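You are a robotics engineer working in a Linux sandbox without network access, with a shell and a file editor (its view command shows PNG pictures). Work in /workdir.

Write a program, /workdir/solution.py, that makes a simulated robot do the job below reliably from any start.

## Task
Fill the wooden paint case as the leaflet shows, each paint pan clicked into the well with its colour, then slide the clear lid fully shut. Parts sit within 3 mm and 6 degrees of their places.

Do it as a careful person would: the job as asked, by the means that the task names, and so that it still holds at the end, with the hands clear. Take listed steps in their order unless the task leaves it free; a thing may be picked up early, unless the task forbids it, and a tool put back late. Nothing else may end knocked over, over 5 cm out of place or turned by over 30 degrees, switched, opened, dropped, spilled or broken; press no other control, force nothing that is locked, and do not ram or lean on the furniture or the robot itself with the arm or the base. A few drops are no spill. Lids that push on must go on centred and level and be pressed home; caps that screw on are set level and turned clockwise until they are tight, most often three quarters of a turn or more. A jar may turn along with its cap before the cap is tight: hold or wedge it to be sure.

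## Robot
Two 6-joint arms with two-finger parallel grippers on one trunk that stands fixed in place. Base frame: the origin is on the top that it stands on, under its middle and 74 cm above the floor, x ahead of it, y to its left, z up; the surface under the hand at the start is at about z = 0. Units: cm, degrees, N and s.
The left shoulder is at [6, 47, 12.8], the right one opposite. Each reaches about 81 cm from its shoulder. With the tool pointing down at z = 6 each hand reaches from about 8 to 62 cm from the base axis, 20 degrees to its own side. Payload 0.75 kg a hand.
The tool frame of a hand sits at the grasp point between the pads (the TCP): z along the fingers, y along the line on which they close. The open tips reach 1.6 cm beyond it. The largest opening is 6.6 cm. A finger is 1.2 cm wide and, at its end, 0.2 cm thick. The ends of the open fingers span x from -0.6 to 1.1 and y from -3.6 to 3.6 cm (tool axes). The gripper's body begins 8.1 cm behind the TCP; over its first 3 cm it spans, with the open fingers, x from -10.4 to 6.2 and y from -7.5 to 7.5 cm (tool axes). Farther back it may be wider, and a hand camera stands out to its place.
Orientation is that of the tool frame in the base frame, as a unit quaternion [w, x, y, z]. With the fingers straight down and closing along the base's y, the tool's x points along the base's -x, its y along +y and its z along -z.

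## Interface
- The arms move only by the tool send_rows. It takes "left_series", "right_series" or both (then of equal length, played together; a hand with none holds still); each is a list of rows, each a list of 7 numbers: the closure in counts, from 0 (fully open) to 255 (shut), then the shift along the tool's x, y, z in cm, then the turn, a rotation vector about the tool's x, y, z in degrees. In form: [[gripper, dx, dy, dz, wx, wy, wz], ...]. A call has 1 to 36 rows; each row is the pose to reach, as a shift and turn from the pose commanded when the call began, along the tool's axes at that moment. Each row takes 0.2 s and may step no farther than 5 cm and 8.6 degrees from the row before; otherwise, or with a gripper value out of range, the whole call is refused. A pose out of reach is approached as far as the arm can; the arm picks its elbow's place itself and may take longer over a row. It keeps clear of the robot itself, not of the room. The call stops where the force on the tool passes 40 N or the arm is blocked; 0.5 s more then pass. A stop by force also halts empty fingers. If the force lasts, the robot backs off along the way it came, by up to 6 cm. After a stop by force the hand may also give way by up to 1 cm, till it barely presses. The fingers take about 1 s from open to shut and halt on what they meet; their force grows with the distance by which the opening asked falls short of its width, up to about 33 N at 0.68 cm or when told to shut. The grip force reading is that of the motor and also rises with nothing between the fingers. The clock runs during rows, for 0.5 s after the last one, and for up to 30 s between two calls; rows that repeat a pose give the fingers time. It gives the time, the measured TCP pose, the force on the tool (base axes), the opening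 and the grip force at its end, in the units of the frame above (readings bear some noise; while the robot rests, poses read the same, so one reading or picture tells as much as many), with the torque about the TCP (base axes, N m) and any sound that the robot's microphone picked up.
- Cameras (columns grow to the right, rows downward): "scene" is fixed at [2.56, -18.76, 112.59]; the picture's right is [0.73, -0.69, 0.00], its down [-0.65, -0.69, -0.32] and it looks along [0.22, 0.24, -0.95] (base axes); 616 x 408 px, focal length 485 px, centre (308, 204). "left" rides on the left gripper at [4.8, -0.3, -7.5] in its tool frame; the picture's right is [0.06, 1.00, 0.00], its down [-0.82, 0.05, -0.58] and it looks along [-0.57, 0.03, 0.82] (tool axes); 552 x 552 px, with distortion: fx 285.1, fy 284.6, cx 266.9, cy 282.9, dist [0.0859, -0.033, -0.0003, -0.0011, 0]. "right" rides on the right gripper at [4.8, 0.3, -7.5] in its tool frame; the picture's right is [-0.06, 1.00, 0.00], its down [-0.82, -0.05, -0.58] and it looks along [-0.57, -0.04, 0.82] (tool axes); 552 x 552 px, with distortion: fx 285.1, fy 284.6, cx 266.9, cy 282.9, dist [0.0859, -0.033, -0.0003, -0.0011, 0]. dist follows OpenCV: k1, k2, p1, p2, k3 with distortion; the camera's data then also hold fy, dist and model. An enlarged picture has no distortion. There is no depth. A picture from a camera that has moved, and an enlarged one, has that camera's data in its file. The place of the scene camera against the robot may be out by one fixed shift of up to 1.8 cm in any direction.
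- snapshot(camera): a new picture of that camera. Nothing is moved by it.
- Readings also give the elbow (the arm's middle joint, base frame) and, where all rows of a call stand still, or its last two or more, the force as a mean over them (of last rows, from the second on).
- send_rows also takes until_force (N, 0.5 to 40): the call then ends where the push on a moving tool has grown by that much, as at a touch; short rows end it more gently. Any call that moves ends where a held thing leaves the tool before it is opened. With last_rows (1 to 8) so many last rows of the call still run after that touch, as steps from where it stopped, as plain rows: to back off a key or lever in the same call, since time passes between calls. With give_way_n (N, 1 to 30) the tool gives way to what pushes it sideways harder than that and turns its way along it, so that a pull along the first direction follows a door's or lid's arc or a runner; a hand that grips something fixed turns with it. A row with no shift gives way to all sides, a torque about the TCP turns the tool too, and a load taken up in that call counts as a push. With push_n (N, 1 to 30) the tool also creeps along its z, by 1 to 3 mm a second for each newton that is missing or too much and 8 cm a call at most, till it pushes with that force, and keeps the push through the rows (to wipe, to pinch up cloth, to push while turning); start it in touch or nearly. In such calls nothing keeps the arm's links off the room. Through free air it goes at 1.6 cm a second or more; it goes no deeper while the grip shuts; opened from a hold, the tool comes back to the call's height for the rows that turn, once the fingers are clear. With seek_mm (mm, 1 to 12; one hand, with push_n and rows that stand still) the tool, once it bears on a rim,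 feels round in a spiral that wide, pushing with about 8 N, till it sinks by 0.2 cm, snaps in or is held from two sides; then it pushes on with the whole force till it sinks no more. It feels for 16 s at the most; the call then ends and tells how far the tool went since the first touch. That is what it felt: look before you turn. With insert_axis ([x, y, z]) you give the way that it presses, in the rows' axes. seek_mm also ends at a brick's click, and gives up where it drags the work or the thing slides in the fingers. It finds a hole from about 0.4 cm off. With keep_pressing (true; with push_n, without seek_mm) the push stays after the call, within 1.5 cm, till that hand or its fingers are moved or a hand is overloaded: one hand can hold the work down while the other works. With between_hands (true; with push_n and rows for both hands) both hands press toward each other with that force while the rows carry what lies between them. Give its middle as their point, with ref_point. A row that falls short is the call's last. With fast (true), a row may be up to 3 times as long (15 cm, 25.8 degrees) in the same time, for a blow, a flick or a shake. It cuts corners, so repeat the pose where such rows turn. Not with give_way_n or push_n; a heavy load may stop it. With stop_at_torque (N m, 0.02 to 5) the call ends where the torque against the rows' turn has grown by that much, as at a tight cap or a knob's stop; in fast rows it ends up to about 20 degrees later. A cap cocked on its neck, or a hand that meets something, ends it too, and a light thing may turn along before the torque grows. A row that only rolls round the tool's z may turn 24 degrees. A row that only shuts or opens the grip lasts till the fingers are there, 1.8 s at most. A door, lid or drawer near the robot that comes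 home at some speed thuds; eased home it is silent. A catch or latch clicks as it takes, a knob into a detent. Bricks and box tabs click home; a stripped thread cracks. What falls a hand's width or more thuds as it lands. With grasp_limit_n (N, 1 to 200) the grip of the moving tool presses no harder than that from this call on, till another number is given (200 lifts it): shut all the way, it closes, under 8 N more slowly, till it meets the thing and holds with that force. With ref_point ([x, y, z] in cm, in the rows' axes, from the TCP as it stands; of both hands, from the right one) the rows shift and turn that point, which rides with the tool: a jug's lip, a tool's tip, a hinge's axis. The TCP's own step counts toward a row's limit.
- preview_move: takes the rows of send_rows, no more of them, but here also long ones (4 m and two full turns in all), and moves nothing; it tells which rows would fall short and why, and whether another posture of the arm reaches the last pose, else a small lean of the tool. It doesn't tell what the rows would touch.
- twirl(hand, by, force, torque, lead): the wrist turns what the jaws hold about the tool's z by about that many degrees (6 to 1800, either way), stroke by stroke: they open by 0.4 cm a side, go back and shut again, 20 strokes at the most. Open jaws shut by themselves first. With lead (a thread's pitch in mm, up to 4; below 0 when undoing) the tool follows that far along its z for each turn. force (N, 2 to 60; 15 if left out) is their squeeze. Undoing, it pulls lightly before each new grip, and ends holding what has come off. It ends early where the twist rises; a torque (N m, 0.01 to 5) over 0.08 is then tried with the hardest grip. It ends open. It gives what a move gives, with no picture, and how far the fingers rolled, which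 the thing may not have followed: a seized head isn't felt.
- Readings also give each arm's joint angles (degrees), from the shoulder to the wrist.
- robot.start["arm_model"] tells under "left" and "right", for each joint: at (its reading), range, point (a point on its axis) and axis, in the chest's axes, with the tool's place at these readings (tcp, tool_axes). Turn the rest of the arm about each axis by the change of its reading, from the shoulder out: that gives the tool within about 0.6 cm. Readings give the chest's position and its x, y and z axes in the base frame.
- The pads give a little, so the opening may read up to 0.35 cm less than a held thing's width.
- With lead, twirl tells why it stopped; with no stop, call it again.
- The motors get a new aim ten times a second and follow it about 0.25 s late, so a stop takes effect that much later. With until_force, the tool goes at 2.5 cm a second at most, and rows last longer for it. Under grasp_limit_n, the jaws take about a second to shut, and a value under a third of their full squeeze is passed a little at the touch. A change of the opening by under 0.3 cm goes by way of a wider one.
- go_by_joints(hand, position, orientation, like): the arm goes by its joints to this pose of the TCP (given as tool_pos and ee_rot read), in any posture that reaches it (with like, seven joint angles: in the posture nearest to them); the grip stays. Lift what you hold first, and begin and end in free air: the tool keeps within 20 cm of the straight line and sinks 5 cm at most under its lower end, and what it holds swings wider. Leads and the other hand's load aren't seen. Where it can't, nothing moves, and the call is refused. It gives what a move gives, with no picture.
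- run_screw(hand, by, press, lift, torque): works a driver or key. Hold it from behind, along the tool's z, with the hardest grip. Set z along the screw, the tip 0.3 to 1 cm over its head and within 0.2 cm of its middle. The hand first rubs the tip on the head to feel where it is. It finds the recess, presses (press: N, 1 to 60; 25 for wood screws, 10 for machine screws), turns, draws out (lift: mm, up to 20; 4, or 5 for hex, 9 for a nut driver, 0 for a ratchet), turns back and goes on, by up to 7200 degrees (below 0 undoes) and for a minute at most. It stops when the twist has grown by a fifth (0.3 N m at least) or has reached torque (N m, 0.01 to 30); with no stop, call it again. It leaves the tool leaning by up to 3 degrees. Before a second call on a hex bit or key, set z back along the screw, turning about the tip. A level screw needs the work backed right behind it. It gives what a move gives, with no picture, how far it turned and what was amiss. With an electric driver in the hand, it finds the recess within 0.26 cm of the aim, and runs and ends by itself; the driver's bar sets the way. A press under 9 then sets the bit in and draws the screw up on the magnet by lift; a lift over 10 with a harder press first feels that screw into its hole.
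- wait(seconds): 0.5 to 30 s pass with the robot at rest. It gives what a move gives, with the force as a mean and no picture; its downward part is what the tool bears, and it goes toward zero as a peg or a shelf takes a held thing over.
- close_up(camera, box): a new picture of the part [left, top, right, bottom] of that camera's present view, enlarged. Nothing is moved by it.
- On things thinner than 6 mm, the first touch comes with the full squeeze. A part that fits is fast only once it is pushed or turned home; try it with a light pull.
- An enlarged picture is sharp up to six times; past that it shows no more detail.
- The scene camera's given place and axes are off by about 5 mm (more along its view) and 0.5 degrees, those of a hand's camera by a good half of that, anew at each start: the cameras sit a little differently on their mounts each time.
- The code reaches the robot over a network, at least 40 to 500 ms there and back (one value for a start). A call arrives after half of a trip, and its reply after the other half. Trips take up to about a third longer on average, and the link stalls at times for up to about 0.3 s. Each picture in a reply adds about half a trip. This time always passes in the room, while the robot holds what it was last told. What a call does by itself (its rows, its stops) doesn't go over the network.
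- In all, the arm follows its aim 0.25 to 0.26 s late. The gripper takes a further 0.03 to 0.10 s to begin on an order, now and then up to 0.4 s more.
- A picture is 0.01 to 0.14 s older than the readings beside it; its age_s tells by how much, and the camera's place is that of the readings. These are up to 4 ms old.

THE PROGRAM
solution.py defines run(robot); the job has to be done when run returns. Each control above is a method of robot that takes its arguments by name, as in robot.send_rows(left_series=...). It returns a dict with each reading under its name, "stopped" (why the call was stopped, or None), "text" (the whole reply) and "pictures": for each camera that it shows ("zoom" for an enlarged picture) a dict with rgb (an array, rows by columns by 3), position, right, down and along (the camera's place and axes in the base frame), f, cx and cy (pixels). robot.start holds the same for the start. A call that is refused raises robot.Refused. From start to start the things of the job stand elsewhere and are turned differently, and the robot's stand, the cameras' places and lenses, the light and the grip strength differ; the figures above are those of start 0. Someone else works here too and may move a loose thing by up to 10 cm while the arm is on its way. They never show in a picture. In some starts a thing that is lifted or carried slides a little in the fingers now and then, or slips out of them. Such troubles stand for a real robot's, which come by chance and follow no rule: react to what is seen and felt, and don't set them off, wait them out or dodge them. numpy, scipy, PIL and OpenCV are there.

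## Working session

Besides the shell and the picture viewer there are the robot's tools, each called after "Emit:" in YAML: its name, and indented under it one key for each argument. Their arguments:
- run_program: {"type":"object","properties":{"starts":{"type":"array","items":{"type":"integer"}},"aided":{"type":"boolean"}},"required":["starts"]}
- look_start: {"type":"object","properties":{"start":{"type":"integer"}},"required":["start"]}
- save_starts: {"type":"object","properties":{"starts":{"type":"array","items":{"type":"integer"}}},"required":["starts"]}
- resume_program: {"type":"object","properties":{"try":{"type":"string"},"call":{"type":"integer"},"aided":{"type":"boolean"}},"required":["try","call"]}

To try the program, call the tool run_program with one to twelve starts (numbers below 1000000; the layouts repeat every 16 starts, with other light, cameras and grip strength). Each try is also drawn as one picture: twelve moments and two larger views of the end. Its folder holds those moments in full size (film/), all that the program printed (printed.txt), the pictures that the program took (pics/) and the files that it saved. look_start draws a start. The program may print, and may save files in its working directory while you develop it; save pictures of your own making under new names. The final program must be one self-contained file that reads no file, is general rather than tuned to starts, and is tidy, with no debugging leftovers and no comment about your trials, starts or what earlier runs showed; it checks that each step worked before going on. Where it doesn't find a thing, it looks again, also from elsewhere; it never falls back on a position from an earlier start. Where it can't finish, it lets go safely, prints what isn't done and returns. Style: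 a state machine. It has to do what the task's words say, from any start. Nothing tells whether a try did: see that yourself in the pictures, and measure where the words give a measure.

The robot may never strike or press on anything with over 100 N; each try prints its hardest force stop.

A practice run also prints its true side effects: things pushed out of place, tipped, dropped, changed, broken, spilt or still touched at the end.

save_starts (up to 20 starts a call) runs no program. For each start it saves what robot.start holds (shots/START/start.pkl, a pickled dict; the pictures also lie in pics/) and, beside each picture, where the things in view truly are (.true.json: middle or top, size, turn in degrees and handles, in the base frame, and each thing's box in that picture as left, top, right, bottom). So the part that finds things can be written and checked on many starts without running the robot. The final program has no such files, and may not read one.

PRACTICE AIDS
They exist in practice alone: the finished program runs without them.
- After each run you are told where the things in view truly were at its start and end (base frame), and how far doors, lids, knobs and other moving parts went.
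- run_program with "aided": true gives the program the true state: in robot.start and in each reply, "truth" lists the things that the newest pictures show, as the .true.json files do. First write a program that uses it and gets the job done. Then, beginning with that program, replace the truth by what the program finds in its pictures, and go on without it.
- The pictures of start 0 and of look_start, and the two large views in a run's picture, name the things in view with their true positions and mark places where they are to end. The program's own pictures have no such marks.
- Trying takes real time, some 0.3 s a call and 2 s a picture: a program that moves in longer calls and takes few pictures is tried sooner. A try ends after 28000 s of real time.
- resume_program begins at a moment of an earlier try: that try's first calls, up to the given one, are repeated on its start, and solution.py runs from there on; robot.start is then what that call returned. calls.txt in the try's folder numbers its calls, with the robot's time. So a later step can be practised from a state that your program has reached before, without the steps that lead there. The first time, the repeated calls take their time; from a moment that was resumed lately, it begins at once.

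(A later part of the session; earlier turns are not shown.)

```bash
cd /workdir && cat src/20_view.py src/30_shapes.py src/40_find.py
```

```text
# ---------------------------------------------------------------------------------------------
# Pictures and edge fitting
# ---------------------------------------------------------------------------------------------

TABLE_TINT = np.array([1.07, 1.0, 0.82])
PAINT = dict(red=(2, 9, 0.6), orange=(22, 8, 0.66), yellow=(44, 8, 0.66),
             green=(131, 30, 0.36), blue=(222, 18, 0.45), purple=(277, 22, 0.36))
PINK = (350, 14, 0.3)

# What grows across an edge, toward its inside, as weights on red, green and blue.
BRIGHT, DARK, ANY = (0.34, 0.33, 0.33), (-0.34, -0.33, -0.33), (0, 0, 0)
TINT = dict(red=(1, -0.5, -0.5), orange=(1, 0, -1), yellow=(0.5, 0.5, -1),
            green=(-0.8, 1, -0.2), blue=(-0.8, -0.2, 1), purple=(0.3, -1, 0.7))

Blob = namedtuple("Blob", "colour pixel outline")
Fit = namedtuple("Fit", "pose score count weight")


def camera_pose(picture):
    u, _, v = np.linalg.svd(np.array([picture["right"], picture["down"], picture["along"]]).T)
    return pose(picture["position"], u @ v)


def segment(a, b, inward, contrast, spacing=0.4):
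    """Samples along a straight edge: place, direction, way to the inside, contrast."""
    a, b = np.array(a, float), np.array(b, float)
    n = max(2, round(norm(b - a) / spacing))
    places = a + ((np.arange(n) + 0.7) / (n + 0.4))[:, None] * (b - a)
    return np.c_[places, np.tile(np.r_[(b - a) / norm(b - a), inward, contrast], (n, 1))]


def rectangle(xs, ys, z, contrast, spacing=0.4, corner=0.0):
    edges = []
    for k, s in ((0, 1), (1, -1)):
        edges.append(segment((xs[0] + corner, ys[k], z), (xs[1] - corner, ys[k], z), (0, s, 0),
                             contrast, spacing))
        edges.append(segment((xs[k], ys[0] + corner, z), (xs[k], ys[1] - corner, z), (s, 0, 0),
                             contrast, spacing))
    return np.concatenate(edges)


def circle(centre, radius, z, contrast, n=24):
    out = ring(1, 0, n)
    return np.c_[ring(radius, z, n, centre), np.cross(UP, out), -out, np.tile(contrast, (n, 1))]


def silhouette(points, eye, contrast, spacing=0.2):
    """Samples along the outline that a convex cloud of points shows to the eye."""
    middle = points.mean(axis=0)
    along = (middle - eye) / norm(middle - eye)
    across = np.linalg.svd(along[None])[2][1:]
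    seen = (points - eye) @ across.T / np.maximum((points - eye) @ along, 0.1)[:, None]
    loop = points[cv2.convexHull(seen.astype(np.float32), returnPoints=False)[:, 0]]
    loop = np.r_[loop, loop[:1]]
    length = np.cumsum(np.r_[0, norm(np.diff(loop, axis=0), axis=1)])
    marks = np.arange(spacing / 2, length[-1], spacing)
    k = np.searchsorted(length, marks) - 1
    direction = (loop[k + 1] - loop[k]) / (length[k + 1] - length[k])[:, None]
    places = loop[k] + direction * (marks - length[k])[:, None]
    return np.c_[places, direction, middle - places, np.tile(contrast, (len(k), 1))]


def white_balance(rgb):
    """Gains that give the table, which fills most of the picture, its usual tint."""
    pixels = rgb[:240:3, ::3].reshape(-1, 3).astype(float)
    light = pixels.max(axis=1)
    plain = pixels[(light > 90) & (light < 250) & (pixels.min(axis=1) > 0.6 * light)]
    return TABLE_TINT / np.median(plain / plain[:, 1:2], axis=0) if len(plain) > 500 else np.ones(3)


class View:
    """A picture of a hand camera, with the joints at which it was taken."""

    def __init__(self, arm, picture):
        self.arm, self.q, self.width = arm, arm.q.copy(), arm.width
        self.rgb, self.gains = picture["rgb"], (arm.balance / 255).astype(np.float32)
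        self.focal = np.array([picture["f"], picture.get("fy", picture["f"])], float)
        self.centre = np.array([picture["cx"], picture["cy"]], float) - 0.5
        self.lens = np.array(picture.get("dist", np.zeros(5)), float)
        self.size = np.array(self.rgb.shape[1::-1])
        self.place()

    @property
    @lru_cache(maxsize=1)
    def smooth(self):
        return cv2.GaussianBlur(self.rgb * self.gains, (0, 0), 0.7)

    @property
    @lru_cache(maxsize=1)
    def hsv(self):
        return cv2.cvtColor(self.smooth, cv2.COLOR_RGB2HSV)

    def place(self):
        """Put the camera and the fingers where the arm's present calibration has them."""
        self.pose, self.tool = self.arm.camera(self.q), self.arm.forward(self.q)
        self.back, self.eye = inv(self.pose), self.pose[:3, 3]
        self.hand = [solid.at(self.tool) for solid in finger_solids(self.width)]

    def from_joints(self, q):
        """What the camera would have in view at other joint angles, with the fingers open."""
        other = copy.copy(self)
        other.q, other.width = q, WIDEST
        other.place()
        return other

    def project(self, points):
        c = apply(self.back, points)
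        x, y = (c[:, :2] / np.maximum(c[:, 2:], 1e-3)).T
        k1, k2, p1, p2, k3 = self.lens
        r = np.minimum(x * x + y * y, 2.2)
        gain = 1 + r * (k1 + r * (k2 + r * k3))
        x, y = np.clip(x, -9, 9), np.clip(y, -9, 9)
        bent = np.c_[x * gain + 2 * p1 * x * y + p2 * (r + 2 * x * x),
                     y * gain + 2 * p2 * x * y + p1 * (r + 2 * y * y)]
        return bent * self.focal + self.centre

    def on_plane(self, pixels, z):
        """Where the pixels' rays meet the level plane at height z."""
        plain = ((np.reshape(pixels, (-1, 1, 2)) - self.centre) / self.focal).astype(float)
        plain = cv2.undistortPoints(plain, np.eye(3), self.lens)[:, 0]
        rays = np.c_[plain, np.ones(len(plain))] @ self.pose[:3, :3].T
        reach = (z - self.eye[2]) / np.minimum(rays[:, 2], -1e-3)
        return self.eye + rays * np.where(reach > 0, reach, 1e4)[:, None]

    def sees(self, points, covers=(), margin=0.1, border=3):
        """Which points lie in the picture, hidden neither by the fingers nor by the covers."""
        pixels = self.project(points)
        seen = np.all((pixels > border) & (pixels < self.size - 1 - border), axis=1)
        for solids, grown in ((self.hand, 0.12), (covers, margin)):
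            for solid in solids:
                seen &= ~solid.hides(points, self.eye, grown)
        return seen

    def sample(self, pixels):
        pixels = pixels.astype(np.float32)
        return cv2.remap(self.smooth, pixels[..., 0], pixels[..., 1], cv2.INTER_LINEAR,
                         borderMode=cv2.BORDER_REPLICATE)

    def mask(self, hue, spread, saturation):
        h, s, v = self.hsv.transpose(2, 0, 1)
        return (np.abs(wrap(h - hue)) < spread) & (s > saturation) & (v > 0.13)

    @staticmethod
    def patches(mask, colour=None, least=12):
        outlines = cv2.findContours(mask.astype(np.uint8), cv2.RETR_EXTERNAL, cv2.CHAIN_APPROX_NONE)[0]
        blobs = []
        for outline in outlines:
            m = cv2.moments(outline)
            if m["m00"] >= least:
                blobs.append(Blob(colour, np.array([m["m10"], m["m01"]]) / m["m00"], outline[:, 0]))
        return blobs

    def paint_blobs(self, least=12):
        return [blob for colour in PAINT for blob in self.patches(self.mask(*PAINT[colour]), colour, least)]

    def footprint(self, blob, z):
        """Middle, length, width and direction of a blob, were it to lie at height z."""
        points = self.on_plane(blob.outline, z)[:, :2].astype(np.float32)
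        middle, (a, b), angle = cv2.minAreaRect(points)
        return np.array(middle), max(a, b), min(a, b), angle if a >= b else angle + 90

    def find_edges(self, pixels, normals, contrast, reach):
        """Search along the normals for each edge: its distance and whether there is one."""
        steps = np.arange(-reach - 0.5, reach + 0.6, 0.5)
        profile = self.sample(pixels[:, None] + steps[:, None] * normals[:, None])
        slope = (profile[:, 2:] - profile[:, :-2]) / (profile.mean(axis=(1, 2))[:, None, None] + 0.08)
        steps = steps[1:-1]
        signed = np.einsum("nsc,nc->ns", slope, contrast)
        strength = np.where(contrast.any(axis=1)[:, None], signed, norm(slope, axis=2) * 0.6)
        peaks = np.zeros_like(strength)
        inner = strength[:, 1:-1]
        peaks[:, 1:-1] = inner * ((inner >= strength[:, :-2]) & (inner >= strength[:, 2:]))
        k = np.clip((np.sqrt(np.maximum(peaks, 0)) * (1 - 0.5 * (steps / reach) ** 2)).argmax(axis=1),
                    1, len(steps) - 2)
        rows = np.arange(len(k))
        a, b, c = strength[rows, k - 1], strength[rows, k], strength[rows, k + 1]
        fine = np.clip(0.5 * (a - c) / np.minimum(a - 2 * b + c, -1e-9), -0.5, 0.5)
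        return steps[k] + 0.5 * fine, peaks[rows, k] > 0.025

    def fit(self, edges_for, start, sigma, reach=8.0, covers=(), frame=None):
        """Fit an edge model, beginning at the pose start.

        sigma tells how far the pose may be from start, as shift and turn in the given frame.
        The score is the share of the visible samples that have an edge where the model has one.
        """
        frame = start if frame is None else frame
        rest = inv(frame) @ start
        prior = np.diag(1 / np.square(sigma))
        x, T = np.zeros(6), start
        stages = [reach] + [r for r in (14, 9, 6, 4, 2.5) if r < reach] + [2.0, 2.0]
        for stage in stages:
            edges = edges_for(apply(inv(T), self.eye))
            edges = edges[self.sees(apply(T, edges[:, :3]), covers)]
            if len(edges) < 8:
                return Fit(start, 0.0, 0, np.zeros((6, 6)))
            points = edges[:, :3]
            pixels = self.project(apply(T, points))
            along = self.project(apply(T, points + 0.01 * edges[:, 3:6])) - pixels
            inside = self.project(apply(T, points + 0.01 * edges[:, 6:9])) - pixels
            normals = along[:, ::-1] * [-1, 1] / (norm(along, axis=1)[:, None] + 1e-12)
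            normals *= np.where((normals * inside).sum(axis=1) < 0, -1, 1)[:, None]
            offset, found = self.find_edges(pixels, normals, edges[:, 9:], stage)
            slopes = np.array([((self.project(apply(frame @ twist(x + d) @ rest, points)) - pixels)
                                * normals).sum(axis=1) * 1e3 for d in 1e-3 * np.eye(6)]).T
            step = np.zeros(6)
            for scale in (0.7, 0.5, 0.35, 0.25, 0.25):
                weight = found / (1 + ((offset - slopes @ step) / (scale * stage)) ** 2)
                weighted = slopes.T * weight
                step = np.linalg.solve(weighted @ slopes + prior, weighted @ offset - prior @ x)
            x += step
            T = frame @ twist(x) @ rest
        good = found & (np.abs(offset - slopes @ step) < 1.0)
        return Fit(T, good.mean(), int(good.sum()), weighted @ slopes)

    def find_outline(self, edges, floor, covers):
        """Level poses, up to half a turn, at which a flat edge model matches the picture."""
        scale, span, tint = 5.0, min(1.2 * self.eye[2], 40.0), edges[0, 9:]
        middle = self.eye[:2] + 0.3 * self.eye[2] * self.pose[:2, 2]
        axis = np.arange(-span, span, 1 / scale)
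        grid = np.dstack([*np.meshgrid(middle[0] + axis, middle[1] + axis),
                          np.full((len(axis),) * 2, floor + edges[0, 2])])
        coarse = grid[2::4, 2::4]
        seen = self.sees(coarse.reshape(-1, 3), covers).reshape(coarse.shape[:2]).astype(np.float32)
        pixels = self.project(grid.reshape(-1, 3)).reshape(*grid.shape[:2], 2)
        shade = np.log(self.sample(pixels) + 0.03) @ tint.astype(np.float32)
        slopes = np.array(np.gradient(shade)[::-1])
        slopes *= cv2.resize(cv2.erode(seen, None), shade.shape) / (norm(slopes, axis=0) + 0.03)
        half = int(norm(edges[:, :2], axis=1).max() * scale) + 3
        guesses = []
        for yaw in np.linspace(0, 180, int(half * 1.5), endpoint=False):
            R = turn(z=yaw)
            columns, rows = (edges[:, :3] @ R[:2].T * scale + half).round().astype(int).T
            match = 0
            for slope, inward in zip(slopes, R[:2] @ edges[:, 6:9].T * np.sign(edges[:, 9:] @ tint)):
                template = np.zeros((2 * half + 1,) * 2, np.float32)
                np.add.at(template, (rows, columns), inward / len(edges))
                match = match + cv2.filter2D(slope, -1, template, borderType=cv2.BORDER_CONSTANT)
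            _, best, _, (column, row) = cv2.minMaxLoc(match)
            guesses.append((best, flat(*grid[row, column, :2], yaw, floor)))
        guesses.sort(key=lambda guess: -guess[0])
        return [(match, T) for k, (match, T) in enumerate(guesses)
                if all(apart(T, better) > 2 for _, better in guesses[:k])]

    def constellation(self, marks, slack):
        """Level poses at which coloured discs (colour, x, y, z, radius) match the paint blobs."""
        blobs = self.paint_blobs(least=5)
        pairs = []
        for k, (colour, x, y, z, radius) in enumerate(marks):
            for blob in (b for b in blobs if b.colour == colour):
                place = self.on_plane(blob.pixel, z)[0]
                size = math.sqrt(cv2.contourArea(blob.outline) / np.pi) + 0.5
                if 0.5 < size * apply(self.back, place)[2] / self.focal[0] / radius < 1.5:
                    pairs.append((k, complex(x, y), complex(*place[:2])))
        if len(pairs) < 3:
            return []
        mark, model, seen = map(np.array, zip(*pairs))
        guesses = {}
        for i, j in itertools.combinations(range(len(pairs)), 2):
            if abs(model[j] - model[i]) < 1:
                continue
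            spin = (seen[j] - seen[i]) / (model[j] - model[i])
            if abs(abs(spin) - 1) > slack:
                continue
            error = np.abs(seen[i] + spin * (model - model[i]) - seen)
            hits = np.flatnonzero(error < 0.3 + 2.5 * slack)
            if len(set(mark[hits])) >= 3:
                a, b = model[hits], seen[hits]
                spin = np.vdot(a - a.mean(), b - b.mean())
                origin = b.mean() - a.mean() * spin / abs(spin)
                guesses[tuple(hits)] = (len(set(mark[hits])),
                                        flat(origin.real, origin.imag, np.angle(spin, deg=True)))
        return sorted(guesses.values(), key=lambda guess: -guess[0])


# ---------------------------------------------------------------------------------------------
# The things.  Each has its origin under its middle; the case's x points to its open end.
# ---------------------------------------------------------------------------------------------

WELL_FLOOR, TRAY_TOP, GROOVE_FLOOR, CASE_TOP = 1.75, 2.2, 3.4, 4.3
LIPS_END = 10.1
WELLS = dict(red=(2.7, 4.4), orange=(-2.3, 4.4), yellow=(-7.3, 4.4),
             green=(2.7, -0.6), blue=(-2.3, -0.6), purple=(-7.3, -0.6))
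RECESSES = dict(palette=((5.625, 9.775), (-2.475, 6.275)), eraser=((5.325, 9.675), (-5.975, -3.825)),
                brush=((-9.95, 4.35), (-5.6, -4.2)))
CASE_WALLS = [box((-11.5, 10.1), (7.6, 8.6), (0, CASE_TOP)), box((-11.5, 10.1), (-8.6, -7.6), (0, CASE_TOP)),
              box((-11.5, -10.5), (-8.6, 8.6), (0, CASE_TOP)), box((10.5, 11.5), (-8.6, 8.6), (0, GROOVE_FLOOR))]
TRAY = box((-10.5, 10.5), (-7.6, 7.6), (0, TRAY_TOP))
CASE_BLOCK = box((-11.5, 11.5), (-8.6, 8.6), (0, CASE_TOP))
PAINT_RADIUS, PAINT_LEVEL = 1.44, 1.5
LID_TOP, KNOB_X = 0.3, 10.0


def rounded_block(length, width, height, corner, bevel):
    """Points on a block with round upright corners and bevelled upper and lower edges."""
    points = []
    for a in np.radians([0, 30, 60, 90]):
        radius, rise = corner - bevel * (1 - math.cos(a)), bevel * (1 - math.sin(a))
        for z in (rise, height - rise):
            arc = ring(radius, z, 24)
            arc[:, :2] += np.sign(arc[:, :2].round(9)) * [length / 2 - corner, width / 2 - corner]
            points.append(arc)
    return np.concatenate(points)


PAN_SKIN = np.r_[ring(1.6, 0.0, 64), ring(1.6, 1.5, 64)]
ERASER_SKIN = rounded_block(4.2, 2.0, 1.5, 0.2, 0.15)
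PALETTE_SKIN = rounded_block(4.0, 8.6, 1.5, 0.5, 0.08)
BRUSH_SKIN = np.concatenate([ring(r, x, 24)[:, [2, 0, 1]] + (0, 0, 0.6)
                             for x, r in ((-3.65, 0.6), (5.3, 0.6), (6.9, 0.3), (7.0, 0.2))])
BRISTLE_SKIN = np.concatenate([ring(r, x, 12)[:, [2, 0, 1]] + (0, 0, 0.6)
                               for x, r in ((-7.0, 0.03), (-6.4, 0.33), (-5.8, 0.42), (-5.4, 0.38))])
KNOB_SKIN = rounded_block(1.6, 5.6, 1.8, 0.15, 0.1) + (KNOB_X, 0, LID_TOP)
KNOB = box((KNOB_X - 0.8, KNOB_X + 0.8), (-2.8, 2.8), (0, 2.1))


def pan_edges(colour):
    return lambda eye: circle((0, 0), PAINT_RADIUS, PAINT_LEVEL, TINT[colour], 48)


def eraser_edges(eye):
    return silhouette(ERASER_SKIN, eye, (1, -1, 0))


def brush_edges(eye):
    handle, bristles = silhouette(BRUSH_SKIN, eye, TINT["red"]), silhouette(BRISTLE_SKIN, eye, ANY)
    ferrule = circle((0, 0), 0.6, -3.65, TINT["red"], 20)[:, [2, 0, 1, 5, 3, 4, 6, 7, 8, 9, 10, 11]]
    ferrule[:, 6:9] = (1, 0, 0)
    ferrule = ferrule[ferrule[:, 1:3] @ (eye[1:] - (0, 0.6)) > 0.25 * norm(eye[1:])]
    ferrule[:, 2] += 0.6
    return np.r_[handle[handle[:, 0] > -3.6], ferrule, bristles[bristles[:, 0] < -5.45]]


PALETTE_RIM = np.concatenate([rectangle((-1.72, 1.72), ys, 1.5, DARK, 0.2, 0.3)
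                              for ys in ((-4.02, -0.15), (0.15, 4.02))])
LID_FRAME = np.r_[rectangle((-9.63, 10.27), (-7.16, 7.16), LID_TOP, TINT["blue"], 0.3, 0.5),
                  rectangle((-9.31, 9.97), (-6.86, 6.86), LID_TOP, -np.array(TINT["blue"]), 0.3, 0.4)]


def palette_edges(eye):
    return np.r_[PALETTE_RIM, silhouette(PALETTE_SKIN, eye, ANY, 0.3)]


def lid_edges(eye):
    frame = LID_FRAME[~KNOB.hides(LID_FRAME[:, :3], eye, 0.1)]
    return np.r_[frame, silhouette(KNOB_SKIN, eye, TINT["orange"], 0.2)]


def case_edges(eye, filled):
    sunk = []
    for colour, well in WELLS.items():
        if colour in filled:
            sunk.append(circle(well, PAINT_RADIUS, WELL_FLOOR + PAINT_LEVEL, DARK, 32))
        else:
            sunk += [circle(well, 0.9, WELL_FLOOR, TINT[colour]), circle(well, 1.66, TRAY_TOP, DARK)]
    sunk += [rectangle(*sides, TRAY_TOP, DARK) for name, sides in RECESSES.items() if name not in filled]
    sunk = np.concatenate(sunk)
    for wall in CASE_WALLS:
        sunk = sunk[~wall.hides(sunk[:, :3], eye, 0.1)]
    rim = [segment((-11.5, -8.6, CASE_TOP), (-11.5, 8.6, CASE_TOP), (1, 0, 0), ANY),
           segment((-10.5, -7.6, CASE_TOP), (-10.5, 7.6, CASE_TOP), (-1, 0, 0), BRIGHT),
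           segment((11.5, -7.6, GROOVE_FLOOR), (11.5, 7.6, GROOVE_FLOOR), (-1, 0, 0), ANY),
           segment((10.5, -7.6, GROOVE_FLOOR), (10.5, 7.6, GROOVE_FLOOR), (1, 0, 0), BRIGHT)]
    for s in (1, -1):
        rim += [segment((-11.5, s * 8.6, CASE_TOP), (10.1, s * 8.6, CASE_TOP), (0, -s, 0), ANY),
                segment((-10.5, s * 7.6, CASE_TOP), (10.1, s * 7.6, CASE_TOP), (0, s, 0), BRIGHT)]
    return np.concatenate([sunk, *rim])


def finger_edges(eye):
    lines = (((-0.15, 1.65), (0.82, 1.65), (0, -1)), ((-0.15, 1.65), (-0.68, -1.9), (1, 0)),
             ((0.84, 1.65), (1.32, 0.2), (-1, 0)))
    return np.concatenate([segment((a[0], y, a[1]), (b[0], y, b[1]), (inward[0], 0, inward[1]), DARK, 0.1)
                           for a, b, inward in lines for y in (-WIDEST / 2, WIDEST / 2)])


def case_solids(case):
    return [solid.at(case) for solid in (*CASE_WALLS, TRAY)]


def case_marks(filled):
    return [(colour, *well, WELL_FLOOR + PAINT_LEVEL, PAINT_RADIUS) if colour in filled
            else (colour, *well, WELL_FLOOR, 0.9) for colour, well in WELLS.items()]


# A grip: its place, the direction in which the fingers close, its width, the fingertips' height.
Grip = namedtuple("Grip", "x y closing width tips")
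# period: the turn after which the part looks the same.  seat: its pose in the case.
Part = namedtuple("Part", "edges solids grips period seat")
PARTS = {colour: Part(pan_edges(colour), [Solid(PAN_SKIN[::4])], [Grip(0, 0, 90, 3.2, 0.75)], 15,
                      flat(*well, z=WELL_FLOOR)) for colour, well in WELLS.items()}
PARTS["palette"] = Part(palette_edges, [box((-2, 2), (-4.3, 4.3), (0, 1.5))],
                        [Grip(0, 0, 90, 0.3, 0.6), Grip(0, 0, 0, 4.0, 0.7)], 180, flat(7.7, 1.9, z=WELL_FLOOR))
PARTS["eraser"] = Part(eraser_edges, [box((-2.1, 2.1), (-1, 1), (0, 1.5))],
                       [Grip(0, 0, 90, 2.0, 0.7), Grip(0, 0, 0, 4.2, 0.7)], 180, flat(7.5, -4.9, z=WELL_FLOOR))
PARTS["brush"] = Part(brush_edges, [box((-7, 7), (-0.6, 0.6), (0, 1.2))],
                      [Grip(1.5, 0, 90, 1.2, 0.28), Grip(-0.8, 0, 90, 1.2, 0.28)], 360, flat(-2.8, -4.9, z=1.9))
PARTS["lid"] = Part(lid_edges, [box((-11, 11), (-8, 8), (0, LID_TOP)), KNOB],
                    [Grip(KNOB_X, 0, 0, 1.6, 0.55)], 360, flat(0.45, 0, z=GROOVE_FLOOR))
CASE_GRIPS = [Grip(-11, 1.9, 0, 1.0, 2.7), Grip(0.2, 8.1, 90, 1.0, 2.7), Grip(0.2, -8.1, 90, 1.0, 2.7)]
LID_NOSE = np.array([-11.0, 0.0, 0.0])
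LID_ENTRY = flat(21.9, 0, z=GROOVE_FLOOR)  # the lid with its nose on the ledge of the open end

LEAFLET = Solid(np.r_[corners((-21, 21), (-9.9, 9.7), (0,)), corners((-21, 21), (5.2, 6.0), (26.5,))])
LEAFLET_MARKS = [(colour, x, y, z, 0.6) for colours, xs, y, z in (
    (PAINT, (-6.43, -3.83, -1.15, 3.57, 6.28, 8.97), 3.52, 23.32),
    (("yellow", "orange", "red"), (12.2, 14.16, 16.13), -5.5, 7.53),
    (("purple", "blue", "green"), (12.2, 14.16, 16.13), -6.48, 5.82)) for colour, x in zip(colours, xs)]
CARTON = box((-7.5, 7.5), (-10, 10), (0, 13))
CARDBOARD = (32, 12, 0.42)
ARM_BASE = [post(8.0, 0, 17)]
MAST = [post(5.3, 0, 5), post(3.6, 5, 10), post(2.0, 10, 110)]


# ---------------------------------------------------------------------------------------------
# Finding things in a picture
# ---------------------------------------------------------------------------------------------

LEVEL = [0.8, 0.8, 0.06, 0.2, 0.2, 6]
ASKEW = [0.8, 0.8, 0.4, 8, 8, 6]


def guesses_for(view, name, floor, covers):
    """Rough poses of a part, were it to stand at height floor."""
    if name == "palette":
        return [T for match, T in view.find_outline(PALETTE_RIM, floor, covers)[:3] if match > 0.3]
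    if name == "lid":
        found = [T for match, T in view.find_outline(LID_FRAME, floor, covers)[:2] if match > 0.2]
        return found + [T @ flat(0.65, 0, 180) for T in found]
    colour, z, lengths, widths = dict(
        eraser=(PINK, 1.0, (3.4, 6.2), (1.5, 4.2)),
        brush=(PAINT["red"], 0.6, (7.5, 12.5), (0.6, 2.2))).get(
        name, (PAINT.get(name), PAINT_LEVEL, (2.2, 3.7), (1.7, 3.5)))
    guesses = []
    for blob in view.patches(view.mask(*colour), least=40):
        middle, length, width, yaw = view.footprint(blob, floor + z)
        if lengths[0] < length < lengths[1] and widths[0] < width < widths[1]:
            T = flat(*middle, yaw, floor)
            if name == "brush":
                guesses += [T @ flat(0, 0, flip) @ flat(-1.65, 0) for flip in (0, 180)]
            else:
                guesses += [T, T @ flat(0, 0, 90)] if name == "eraser" else [T]
    return guesses


def spot(view, name, covers, floor=0.0):
    """The best fit of a part that stands on the table, or lies at about the height floor, or None."""
    edges, best = PARTS[name].edges, None
    for guess in guesses_for(view, name, floor, covers):
        distance = norm(guess[:3, 3] - view.eye)
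        if distance < 60 and view.sees(apply(guess, edges(apply(inv(guess), view.eye))[:, :3]), covers).mean() > 0.5:
            fit = view.fit(edges, guess, ASKEW if floor else LEVEL, np.clip(200 / distance, 5, 14), covers)
            if fit.score > 0.68 and (best is None or fit.score * fit.count > best.score * best.count):
                best = fit
    return best


def righted(name, T):
    """The level pose that has the part's grip where the pose T has it."""
    grip, level = PARTS[name].grips[0], levelled(T)
    point = (grip.x, grip.y, grip.tips)
    return raised(pose(apply(T, point) - apply(level, point)) @ level, max(0.0, 0.05 - T[2, 3]))


def locate(view, name, scene):
    """Level pose of a part that lies on the table, or else on or against something, or None."""
    fit = spot(view, name, scene.covers())
    if fit:
        return levelled(fit.pose)
    covers = scene.fixtures + ([] if name == "lid" else case_solids(scene.case))
    fits = list(filter(None, (spot(view, name, covers, floor) for floor in (0.7, TRAY_TOP, GROOVE_FLOOR))))
    return righted(name, max(fits, key=lambda fit: fit.score * fit.count).pose) if fits else None


def seated(view, case, name):
    """Whether the view shows the part in its place in the case."""
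    part = PARTS[name]
    seat = case @ part.seat
    covers = [] if name == "lid" else case_solids(case)
    level = view.fit(part.edges, seat, [0.4, 0.3, 0.02, 0.2, 0.2, 3], 8, covers)
    error, rise = untwist(inv(seat) @ level.pose), 0.0
    if name in ("palette", "eraser"):
        tilted = view.fit(part.edges, level.pose, [0.4, 0.3, 0.3, 5, 5, 3], 6, covers)
        points = part.solids[0].points
        rise = (apply(inv(seat) @ tilted.pose, points) - points)[:, 2].max()
    log('seated', name, error, round(level.score, 2), level.count, 'rise', round(rise, 2))  #dev
    return level.score > 0.7 and norm(error[:2]) < 0.25 and abs(error[5]) < 3.5 and rise < 0.22


def spot_leaflet(views):
    """Pose of the leaflet, from the coloured discs printed on it."""
    found = [guess for view in views for guess in view.constellation(LEAFLET_MARKS, 0.12)[:1]
             if guess[0] >= 5]
    if not found:
        return None
    most = max(hits for hits, _ in found)
    return flat(*np.median([(*T[:2, 3], yaw_of(T)) for hits, T in found if hits >= most - 2], axis=0))


def spot_carton(views, covers):
    """Pose of the stock carton: where its outline covers the most cardboard and the least else."""
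    step, maps, seeds = 6, [], []
    for view in views:
        pixels = np.mgrid[:view.size[1]:step, :view.size[0]:step][::-1].reshape(2, -1).T
        places = view.on_plane(pixels, 0.0)
        usable = view.sees(places, covers, 1.0) & (norm(places - view.eye, axis=1) < 120)
        brown = view.mask(*CARDBOARD)[::step, ::step].astype(np.uint8)
        brown = cv2.morphologyEx(brown, cv2.MORPH_OPEN, np.ones((5, 5), np.uint8))
        maps.append(usable.reshape(brown.shape) * (2.0 * brown - 1))
        seeds += list(view.on_plane(pixels, 6.0)[maps[-1].ravel() > 0][::60, :2])

    def match(x):
        total, points = 0, apply(flat(*x), CARTON.points)
        for view, votes in zip(views, maps):
            if apply(view.back, points)[:, 2].min() > 3:
                outline = cv2.convexHull((view.project(points) / step).round().astype(np.int32))
                total += (cv2.fillConvexPoly(np.zeros(votes.shape), outline, 1) * votes).sum()
        return total

    seeds = [(*seed, 0.0) for seed in seeds if abs(seed[0]) < 75 and abs(seed[1]) < 65]
    if not seeds:
        return None
    best = np.array(max(seeds, key=match))
    for stride in (4, 4, 2, 2, 1, 1, 0.5):
        best = max((best + d * stride for d in corners((-1, 0, 1), (-1, 0, 1), (-3, 0, 3))), key=match)
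    return flat(*best) if match(best) > 200 else None


def spot_case(view, filled, expected=None, loose=False, covers=()):
    """The fit of the case, looked for where it is expected and then by its coloured discs."""
    sigma = [1.5, 1.5, 2, 4, 4, 5] if loose else [0.6, 0.6, 0.07, 0.25, 0.25, 3]

    def fit_from(guess, least):
        parts = [solid.at(guess @ PARTS[name].seat).grown(-0.25) for name in filled if name != "lid"
                 for solid in PARTS[name].solids]
        fit = view.fit(lambda eye: case_edges(eye, filled), guess, sigma, 14 if loose else 9,
                       [*covers, *parts])
        return fit if fit.score > 0.62 and fit.count > least else None

    found = None if expected is None else fit_from(expected, 60)
    for _, guess in [] if found else view.constellation(case_marks(filled), 0.25 if loose else 0.08)[:3]:
        found = found or fit_from(guess, 90)
    return found


# ---------------------------------------------------------------------------------------------
# Calibration
# ---------------------------------------------------------------------------------------------

# A camera's measured pose against the case, or against its own fingers if q is None.
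Sighting = namedtuple("Sighting", "arm q camera weight")


def sighting(view, fit, q, floor):
    spread = inv(fit.weight + 1e-3 * np.eye(6)) + np.diag(np.square(floor))
    return Sighting(view.arm, q, inv(fit.pose) @ view.pose, np.linalg.cholesky(inv(spread)).T)


def finger_sighting(view):
    view.hand = []
    fit = view.fit(finger_edges, view.tool, [0.4, 0.4, 0.4, 0.3, 0.3, 0.3], 18)
    view.place()
    return [sighting(view, fit, None, [0.07] * 3 + [1.0] * 3)] if fit.score > 0.6 else []


def calibrate(arms, sightings, case):
    """Fit the arms' calibrations and the pose of the case to the sightings.

    Gives that pose, and for each sighting whether it agrees with the result.
    """
    def errors(x):
        back, cals = inv(flat(*x[:3])), x[3:].reshape(len(arms), -1)
        rows = list(cals / CAL_SIGMA)
        for arm, q, camera, weight in sightings:
            cal = cals[arms.index(arm)]
            model = arm.mount @ twist(cal[6:12]) if q is None else back @ arm.camera(q, cal)
            rows.append(weight @ untwist(model @ inv(camera)))
        return np.concatenate(rows)

    start = np.concatenate([(*case[:2, 3], yaw_of(case)), *(arm.cal for arm in arms)])
    x = least_squares(errors, least_squares(errors, start, method="lm").x, loss="cauchy", f_scale=3).x
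    for arm, cal in zip(arms, x[3:].reshape(len(arms), -1)):
        arm.cal = cal
    misses = norm(errors(x)[len(x) - 3:].reshape(-1, 6), axis=1)
    log('misses', misses.round(0))  #dev
    return flat(*x[:3]), misses < 12
```

```bash
cd /workdir && cat src/50_plan.py dev/spy.py dev/go.py dev/sum.py dev/ed.py; ls runs; ls dev
```

```text
# ---------------------------------------------------------------------------------------------
# Planning
# ---------------------------------------------------------------------------------------------

PAD = np.array([0.2, 0.0, 1.15])
HOVER = 5.0
CLEAR_SIGHT = np.array([-0.2, 0.0, 0.98])  # the middle of what a hand camera sees past the fingers

PITCHES = (0, 12, -12, 24, -24, 35, -35)

# hold: pose of the thing in the tool frame.  source: where it lies.  spot: where it is to be put
# on the table, or None if it goes into the case.
Plan = namedtuple("Plan", "thing cost arm pitch hold width opening source spot")


def hold_for(grip, flip, pitch):
    """Pose of a part in the tool frame when it is held by the given grip."""
    lean = math.radians(pitch)
    height = grip.tips + 0.7 * abs(math.sin(lean)) + (FINGERTIP - PAD[2]) * math.cos(lean)
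    return inv(tool_down((grip.x, grip.y, height), grip.closing - 90 + flip, pitch) @ pose(-PAD))


def spins_of(name):
    """The turns after which a part looks the same."""
    return [flat(0, 0, spin) for spin in range(0, 360, PARTS[name].period)]


def load_points(solids, hold):
    """Points on the edges of a held part, in the tool frame."""
    points = []
    for solid in solids:
        low, high = solid.points.min(axis=0), solid.points.max(axis=0)
        axes = [np.linspace(a, b, 2 + int((b - a) / 2.5)) for a, b in zip(low, high)]
        points.append(corners(*axes))
    return apply(hold, np.concatenate(points))


def clearance(points, solids):
    return min(solid.distance(points).min() for solid in solids)


def drag_path(start, end):
    """Poses of the case on its way across the table: it is shifted first and then turned."""
    shift, spin = end[:3, 3] - start[:3, 3], wrap(yaw_of(end) - yaw_of(start))
    shifts = [pose(shift * share) @ start for share in np.linspace(0, 1, 2 + int(norm(shift) / 2))]
    return shifts + [shifts[-1] @ flat(0, 0, a) for a in np.linspace(0, spin, 2 + int(abs(spin) / 6))[1:]]


def tow_path(start, end, hold):
    """Tool poses for dragging the case.  The wall twists between the pads, so the hand turns ahead of it."""
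    path = []
    for case in drag_path(start, end):
        T = case @ inv(hold)
        T[:3, :3] = turn(z=np.clip(0.6 * wrap(yaw_of(case) - yaw_of(start)), -12, 12)) @ T[:3, :3]
        path.append(T)
    return path


class Scene:
    """What is known of the table, and the planning of moves in it."""

    def __init__(self, arms):
        self.arms = arms
        self.case = None
        self.fixtures = MAST + [solid.at(flat(*arm.shoulder[:2])) for arm in arms for solid in ARM_BASE]
        self.loose = {}
        self.filled = set()
        self.failures = Counter()  # of parts, by arm and pitch

    def covers(self):
        return self.fixtures + [CASE_BLOCK.at(self.case)]

    def obstacles(self, arm, without=()):
        solids = [solid.grown(1.0) for solid in self.fixtures]
        if "hand" not in without:
            solids += [solid for other in self.arms if other is not arm for solid in other.solids(other.q)]
        places = dict(self.loose)
        if self.case is not None and "case" not in without:
            solids += [solid.at(self.case) for solid in CASE_WALLS]
            places.update({name: self.case @ PARTS[name].seat for name in self.filled})
        return solids + [solid.at(T) for name, T in places.items() if name not in without
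                         for solid in PARTS[name].solids]

    def stance_cost(self, arm, T, hand, solids, least=0.12, rises=(0, 1.5, HOVER)):
        """How awkward it is to come down on the tool pose T; infinite if it cannot be done."""
        path = [arm.joints(raised(T, rise)) for rise in rises]
        if any(q is None for q in path) or np.abs(path[0] - path[-1]).max() > 60:
            return math.inf
        room = min(clearance(arm.skin(q, hand), solids) for q in path)
        if room < least:
            return math.inf
        elbow, roll, bend = path[-1][2], abs(path[0][5]), min(q[4] for q in path)
        return (4 * max(0, 0.9 - room) + max(0, 55 - elbow) / 12 + max(0, 35 - bend) / 8
                + roll / 300 + max(0, roll - 152) / 4)

    def best_stance(self, arm, hold, places, width, solids):
        hand, back = hand_points(width), inv(hold)
        return min(((self.stance_cost(arm, T @ back, hand, solids), T) for T in places),
                   key=lambda option: option[0])

    def run_in_cost(self, arm, hold):
        """How awkward it is to slide the lid in."""
        hand, solids = hand_points(2.5), self.obstacles(arm, ["case", "lid", "hand"])
        points = load_points(PARTS["lid"].solids, self.case @ LID_ENTRY @ flat(1.5, 0))
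        if clearance(points, solids) < 0:
            return math.inf
        return max(self.stance_cost(arm, self.case @ lid @ inv(hold), hand, solids, rises=(0, 2))
                   for lid in (LID_ENTRY @ flat(1.5, 0), LID_ENTRY @ flat(-10, 0), PARTS["lid"].seat))

    def placing_cost(self, name, arm, hold, width, spot=None):
        """How awkward it is to put a part, held like this, on a spot or into the case."""
        if name == "lid" and spot is None:
            return self.run_in_cost(arm, hold)
        end = self.case @ PARTS[name].seat if spot is None else spot
        return self.best_stance(arm, hold, [end @ spin for spin in spins_of(name)],
                                width + 0.5, self.obstacles(arm, [name, "hand"]))[0]

    def picking(self, name, arm, hold, width, source):
        """How awkward it is to pick a part up like this, with the opening and its turn that suit best."""
        places, solids = [source @ spin for spin in spins_of(name)], self.obstacles(arm, [name, "hand"])
        options = []
        for slack, extra in ((2.0, 0), (1.0, 1)):
            cost, place = self.best_stance(arm, hold, places, width + slack, solids)
            options.append((cost + extra, width + slack, place))
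            if cost < 1:
                break
        return min(options, key=lambda option: option[0])

    def ways_to_hold(self, name):
        """Each arm, pitch, hold and width for a part, with what that choice costs."""
        grips, flips = PARTS[name].grips, (0, 180) if PARTS[name].period == 360 else (0,)
        for grip, pitch, arm, flip in itertools.product(grips, PITCHES, self.arms, flips):
            cost = abs(pitch) / 12 + 0.1 * (pitch < 0) + 1.5 * grips.index(grip)
            cost += 1.5 * self.failures[name, arm.side, pitch]
            yield cost, arm, pitch, hold_for(grip, flip, pitch), grip.width

    def can_place(self, name, most):
        return any(self.placing_cost(name, arm, hold, width) + abs(pitch) / 12 < most
                   for _, arm, pitch, hold, width in self.ways_to_hold(name) if abs(pitch) / 12 < most)

    def can_pick(self, name, most):
        return any(self.picking(name, arm, hold, width, self.loose[name])[0] + abs(pitch) / 12 < most
                   for _, arm, pitch, hold, width in self.ways_to_hold(name) if abs(pitch) / 12 < most)

    def with_case_at(self, case):
        other = copy.copy(self)
        other.case = case
        return other

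    def suits(self, name):
        """Whether the case stands where the part goes in easily, and out of the way of its picking."""
        return self.can_place(name, 2.5) and (self.can_pick(name, 3.5)
                                              or not self.with_case_at(None).can_pick(name, 2))

    def plan(self, name, source, spot=None):
        """The best way for one arm to take a part from source to a spot or into the case, or None."""
        best, least = None, math.inf
        for cost, arm, pitch, hold, width in self.ways_to_hold(name):
            cost += self.placing_cost(name, arm, hold, width, spot) if cost < least else 0
            if cost < least:
                picking, opening, start = self.picking(name, arm, hold, width, source)
                if cost + picking < least:
                    least = cost + picking
                    best = Plan(name, least, arm, pitch, hold, width, opening, start, spot)
        return best

    def free_spots(self, name, near):
        """Level poses at which a part would lie clear of everything else, the nearest first."""
        part, solids = PARTS[name], self.obstacles(None, [name, "hand"]) + [CASE_BLOCK.at(self.case)]
        points = load_points(part.solids, np.eye(4))
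        spots = [flat(x, y, yaw) for x in range(16, 50, 4) for y in range(-40, 41, 4)
                 for yaw in range(0, part.period, 45)]
        for spot in sorted(spots, key=lambda spot: apart(spot, near)):
            if clearance(apply(spot, points), solids) > 2.5:
                yield spot

    def plan_relay(self, name, steepest):
        """A way to take a part to a free spot from which it goes into the case at a small pitch, or None."""
        options = []
        for spot in itertools.islice(self.free_spots(name, flat(28, 0)), 120):
            second = self.plan(name, spot)
            first = second and abs(second.pitch) <= steepest and self.plan(name, self.loose[name], spot)
            if first:
                options.append((first.cost + second.cost, first))
                if options[-1][0] < 2.5 or len(options) > 10:
                    break
        return min(options, key=lambda option: option[0])[1] if options else None

    def plan_drag(self, name):
        """A way to drag the case by a wall toward the nearest pose that suits the part, or None."""
        hand, solids = hand_points(2.4), self.obstacles(None, ["case", "hand"])
        skin = load_points([CASE_BLOCK], np.eye(4))
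        room = min(0.5, clearance(apply(self.case, skin), solids) - 0.2)
        moves = corners(range(-16, 17, 4), range(-16, 17, 4), range(-180, 180, 15))
        for dx, dy, spin in sorted(moves, key=lambda move: norm(move / (5, 5, 30)))[1:]:
            end = pose((dx, dy, 0)) @ self.case @ flat(0, 0, spin)
            if any(clearance(apply(T, skin), solids) < room for T in drag_path(self.case, end)[::-1]):
                continue
            if not all(self.with_case_at(end @ flat(*error)).suits(name)
                       for error in ((0, 0, 0), (1.5, 0, 5), (1.5, 0, -5))):
                continue
            spot, plans = end @ flat(0, 0, np.clip(spin, -45, 45) - spin), []
            for arm, grip, flip, pitch in itertools.product(self.arms, CASE_GRIPS, (0, 180), PITCHES[:3]):
                hold = hold_for(grip, flip, pitch)
                path = tow_path(self.case, spot, hold)
                cost = max(self.stance_cost(arm, T, hand, solids) for T in path)
                if cost < 2 and np.abs(np.diff([arm.joints(T) for T in path], axis=0)).max() < 30:
                    cost += abs(pitch) / 12 + 1.5 * self.failures["case", arm.side, pitch]
                    plans.append(Plan("case", cost, arm, pitch, hold, grip.width, 2.4, self.case, spot))
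            if plans:
                return min(plans, key=lambda plan: plan.cost)
        return None

    def next_move(self, name, may_detour):
        """The plan for a loose part: straight into the case, or first a move that makes that easier."""
        direct, detour = self.plan(name, self.loose[name]), None
        if may_detour and self.loose[name][2, 3] > 0:
            detour = None if direct and name == "lid" else self.plan_relay(name, 90)
        elif may_detour:
            detour = None if self.suits(name) else self.plan_drag(name)
            if not detour and not (direct and abs(direct.pitch) <= 12):
                detour = self.plan_relay(name, 12 if direct else 90)
        return detour or direct

    def viewpoint(self, arm, points, keep_off=()):
        """A tool pose from which the hand camera has a good view of the points, or None."""
        middle, hand, solids = points.mean(axis=0), hand_points(WIDEST), [*self.obstacles(arm), *keep_off]
        covers = self.obstacles(arm, ["case", *PARTS])
        options = []
        for distance, pitch, roll in itertools.product((19, 23, 28), range(-12, 61, 12), range(-135, 136, 45)):
            T = tool_down(middle, arm.heading(middle), pitch) @ flat(0, 0, roll)
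            T = T @ pose(-arm.mount[:3, 3] - distance * CLEAR_SIGHT)
            cost = self.stance_cost(arm, T, hand, solids, least=2.0, rises=(0,))
            if cost < math.inf:
                hidden = 1 - arm.last_view.from_joints(arm.joints(T)).sees(points, covers).mean()
                options.append((10 * hidden + cost + distance / 8 + abs(pitch) / 40, T))
        return min(options, key=lambda option: option[0])[1] if options else None

    def route(self, arm, goal, hand, solids, hold=None):
        """A clear joint path to the goal: up and in if need be, across, and out and down."""
        start, end = arm.tool, arm.joints(goal)
        if end is None:
            raise Trouble(f"the {arm.side} hand cannot reach where it has to go")

        def via(T, height, radius):
            out = T[:2, 3] - arm.shoulder[:2]
            return pose((*(out * min(0, radius / norm(out) - 1)), max(0, height - T[2, 3]))) @ T

        def across(A, B):
            first, last = arm.joints(A), arm.joints(B)
            if first is None or last is None:
                return None
            path = []
            for share in np.linspace(0, 1, 2 + int(np.abs(last - first).max() / 3))[1:]:
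                q = first + share * (last - first)
                T = arm.forward(q)
                T[2, 3] = A[2, 3] + share * (B[2, 3] - A[2, 3])
                if hold is not None and 0 < share < 1:
                    up = (T @ hold)[:3, 2]
                    T[:3, :3] = turn(*np.degrees(np.cross(up, UP))) @ T[:3, :3]
                mended = arm.joints(T)
                path.append(mended if mended is not None and np.abs(mended - q).max() < 30 else q)
            return path

        near = [clearance(arm.skin(q, hand), solids) - 0.15 for q in (arm.q, end)]
        options = itertools.product((0, 8, 10, 13, 18, 24, 30), (99, 50, 43, 36, 28))
        for height, radius in sorted(options, key=lambda o: o[0] + 0.4 * (55 - min(o[1], 55))):
            A, B = via(start, height, radius), via(goal, height, radius)
            legs = [arm.line(start, A), across(A, B), arm.line(B, goal)]
            if all(legs) and all(clearance(arm.skin(q, hand), solids) > min(1.5, margin)
                                 for leg, margin in zip(legs, (near[0], 1.5, near[1])) for q in leg):
                return legs[0] + legs[1] + legs[2]
        raise Trouble(f"there is no clear way for the {arm.side} hand")


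import pickle, time, traceback, os
np.set_printoptions(suppress=True,linewidth=220,precision=2)
NOW=[0,0]
def log(*a): print('%.0f/%d'%tuple(NOW),*a)
class Spy:
    def __init__(s,robot): s.r=robot; s.start=robot.start; s.Refused=robot.Refused; s.truth={}; s.note(robot.start); s.last=robot.start
    def note(s,r):
        for t in r.get('truth',[]) or []: s.truth[t['name']]=t
    def __getattr__(s,n):
        def f(**kw):
            r=getattr(s.r,n)(**kw); s.note(r); NOW[1]+=1
            if 'time_s' in r: NOW[0]=r['time_s']; s.last=r
            extra=[l[:200] for l in r['text'].split('\n') if l and not l.startswith(('time_s','left_','right_','chest','left joints allow','right joints allow','stops so far','taken')) and 'times; it has' not in l]
            if extra: log('   >>',extra)
            return r
        return f
SHOTS=[]; CHECK={}
_view_init=View.__init__
def _init(self,arm,picture):
    _view_init(self,arm,picture); SHOTS.append(dict(side=arm.side,q=arm.q.copy(),width=arm.width,picture={k:v for k,v in picture.items() if k!='rgb'},call=NOW[1],cal=arm.cal.copy(),balance=arm.balance,mount=arm.mount,shoulder=arm.shoulder))
View.__init__=_init
def freeze(o,job):
    if isinstance(o,Arm): return ('@arm',o.side)
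    if isinstance(o,Solid): return ('@solid',o.points,o.planes)
    if isinstance(o,View): return None
    if hasattr(o,'_fields'): return ('@nt',type(o).__name__,[freeze(x,job) for x in o])
    if isinstance(o,(list,tuple,set)): return type(o)(freeze(x,job) for x in o)
    if isinstance(o,dict): return {k:freeze(v,job) for k,v in o.items()}
    if isinstance(o,np.ndarray): return o.copy()
    if callable(o): return ('@state',o.__name__)
    return o
def thaw(o,job):
    if isinstance(o,tuple) and o and isinstance(o[0],str) and o[0].startswith('@'):
        if o[0]=='@arm': return job.arms[o[1]=='right']
        if o[0]=='@solid': return Solid(o[1],o[2])
        if o[0]=='@state': return getattr(job,o[1])
        return globals()[o[1]](*[thaw(x,job) for x in o[2]])
    if isinstance(o,(list,tuple,set)): return type(o)(thaw(x,job) for x in o)
    if isinstance(o,dict): return {k:thaw(v,job) for k,v in o.items()}
    return o
def checkpoint(job,state):
    pick=lambda o,skip: freeze({k:v for k,v in vars(o).items() if k not in skip},job)
    CHECK[NOW[1]]=dict(state=state,arms=[pick(a,('robot',)) for a in job.arms],scene=pick(job.scene,('arms',)),job=pick(job,('arms','scene','robot')))
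def restore(cls,robot,run,call):
    c=pickle.load(open(f'/workdir/runs/{run}/check.pkl','rb'))[call]; NOW[1]=call
    real=getattr(robot,'start',None); robot.start=pickle.load(open('/workdir/shots/4/start.pkl','rb'))
    job=cls(robot); robot.start=real
    for a,d in zip(job.arms,c['arms']): vars(a).update({k:v for k,v in thaw(d,job).items() if k!='last_view'})
    vars(job.scene).update(thaw(c['scene'],job)); vars(job).update(thaw(c['job'],job))
    return job,getattr(job,c['state'])
def dump(**kw):
    pickle.dump(dict(shots=SHOTS,**kw),open('log.pkl','wb')); pickle.dump(CHECK,open('check.pkl','wb'))
LONG=dict(palette='mixing palette',brush='paint brush',eraser='eraser',lid='clear sliding lid',case='wooden paint case',**{c:c+' paint pan' for c in PAINT})
def tr(job,name,shoot=True):
    r=job.arm.robot
    if not r.truth: return
    if shoot: r.snapshot(camera=job.arm.side)
    t=r.truth.get(LONG[name]); c=r.truth['wooden paint case']
    if t: log('   truth',name,apply(inv(flat(*c['centre'][:2],c['yaw'])),t['centre'])-(PARTS[name].seat[:3,3]*(1,1,0)),'yaw',wrap(t['yaw']-c['yaw'],PARTS[name].period),'tilt',t['tilt'],t['foot_top_z'],'case',c['centre'],c['yaw'],c['tilt'])
def main(robot,cls,resume=None):
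    robot=Spy(robot)
    if resume: job,state=restore(cls,robot,*resume)
    else: job=cls(robot); state=job.wake
    try: job.run(state)
    except Exception: traceback.print_exc(file=__import__('sys').stdout)
    dump(); print(' '*1500)
def run(robot): main(robot,Job)
import sys,glob,re,os
for d in sorted(glob.glob(f'/workdir/runs/{sys.argv[1]}_start*'),key=lambda d:int(d.split('start')[-1])):
    f=d+'/log.txt' if os.path.exists(d+'/log.txt') else d+'/printed.txt'
    L=open(f).read().split('\n'); name=''; hops={}; ev=[]; call=''
    for l in L:
        m=re.match(r'\d+/(\d+)',l); call=m.group(1) if m else call
        if 'STATE' in l:
            name=l.split()[-1]
            if l.split()[2] in('revisit','drag_case','search','set_down'): ev.append(f'{l.split()[2]}:{name[:3]}@{call}')
        if re.match(r'\S+ left \d',l): hops[name]=hops.get(name,0)+1
        if l.startswith(('Trouble','Traceback','Not in')): ev.append(f'[{l.replace("Trouble: the ","")[:46]}@{call}]')
        if '>>' in l and ('stopped' in l or 'pop' in l or 'thud' in l or 'reach' in l): ev.append('<'+l.split('>>')[1][3:70]+'>')
    print(d.split('/')[-1],call,{k[:3]:v for k,v in hops.items() if v>1},' '.join(ev)[:900])
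def edit(p,*pairs):
    p='/workdir/src/'+p if '/' not in p else p
    s=open(p).read()
    for a,b in zip(pairs[::2],pairs[1::2]):
        assert s.count(a)==1,(p,s.count(a),a); s=s.replace(a,b)
    open(p,'w').write(s)
002_start0
003_start7
004_start7
005_start7
006_start12
007_start12
008_start10
008_start4
008_start9
009_start4
010_start4
011_start4
012_start4
013_start4
014_start4
015_start1
016_start0
016_start1
016_start12
016_start13
016_start14
016_start7
017_start2
017_start5
018_start1
018_start10
018_start12
018_start13
018_start14
018_start15
018_start3
018_start6
018_start8
018_start9
build.sh
ed.py
ex0.py
ex1.py
ex2.py
ex3.py
ex4.py
fitarm.py
fitcase.py
go.py
lib.py
mont.py
sh.sh
spy.py
sum.py
t1.py
t_cal.py
t_cal2.py
t_cal3.py
t_case.py
t_f.py
t_find.py
t_fing.py
t_geo.py
t_geo2.py
t_leaf.py
t_leaf2.py
t_map.py
t_pal.py
t_parts.py
t_plan.py
t_pole.py
util.py
```

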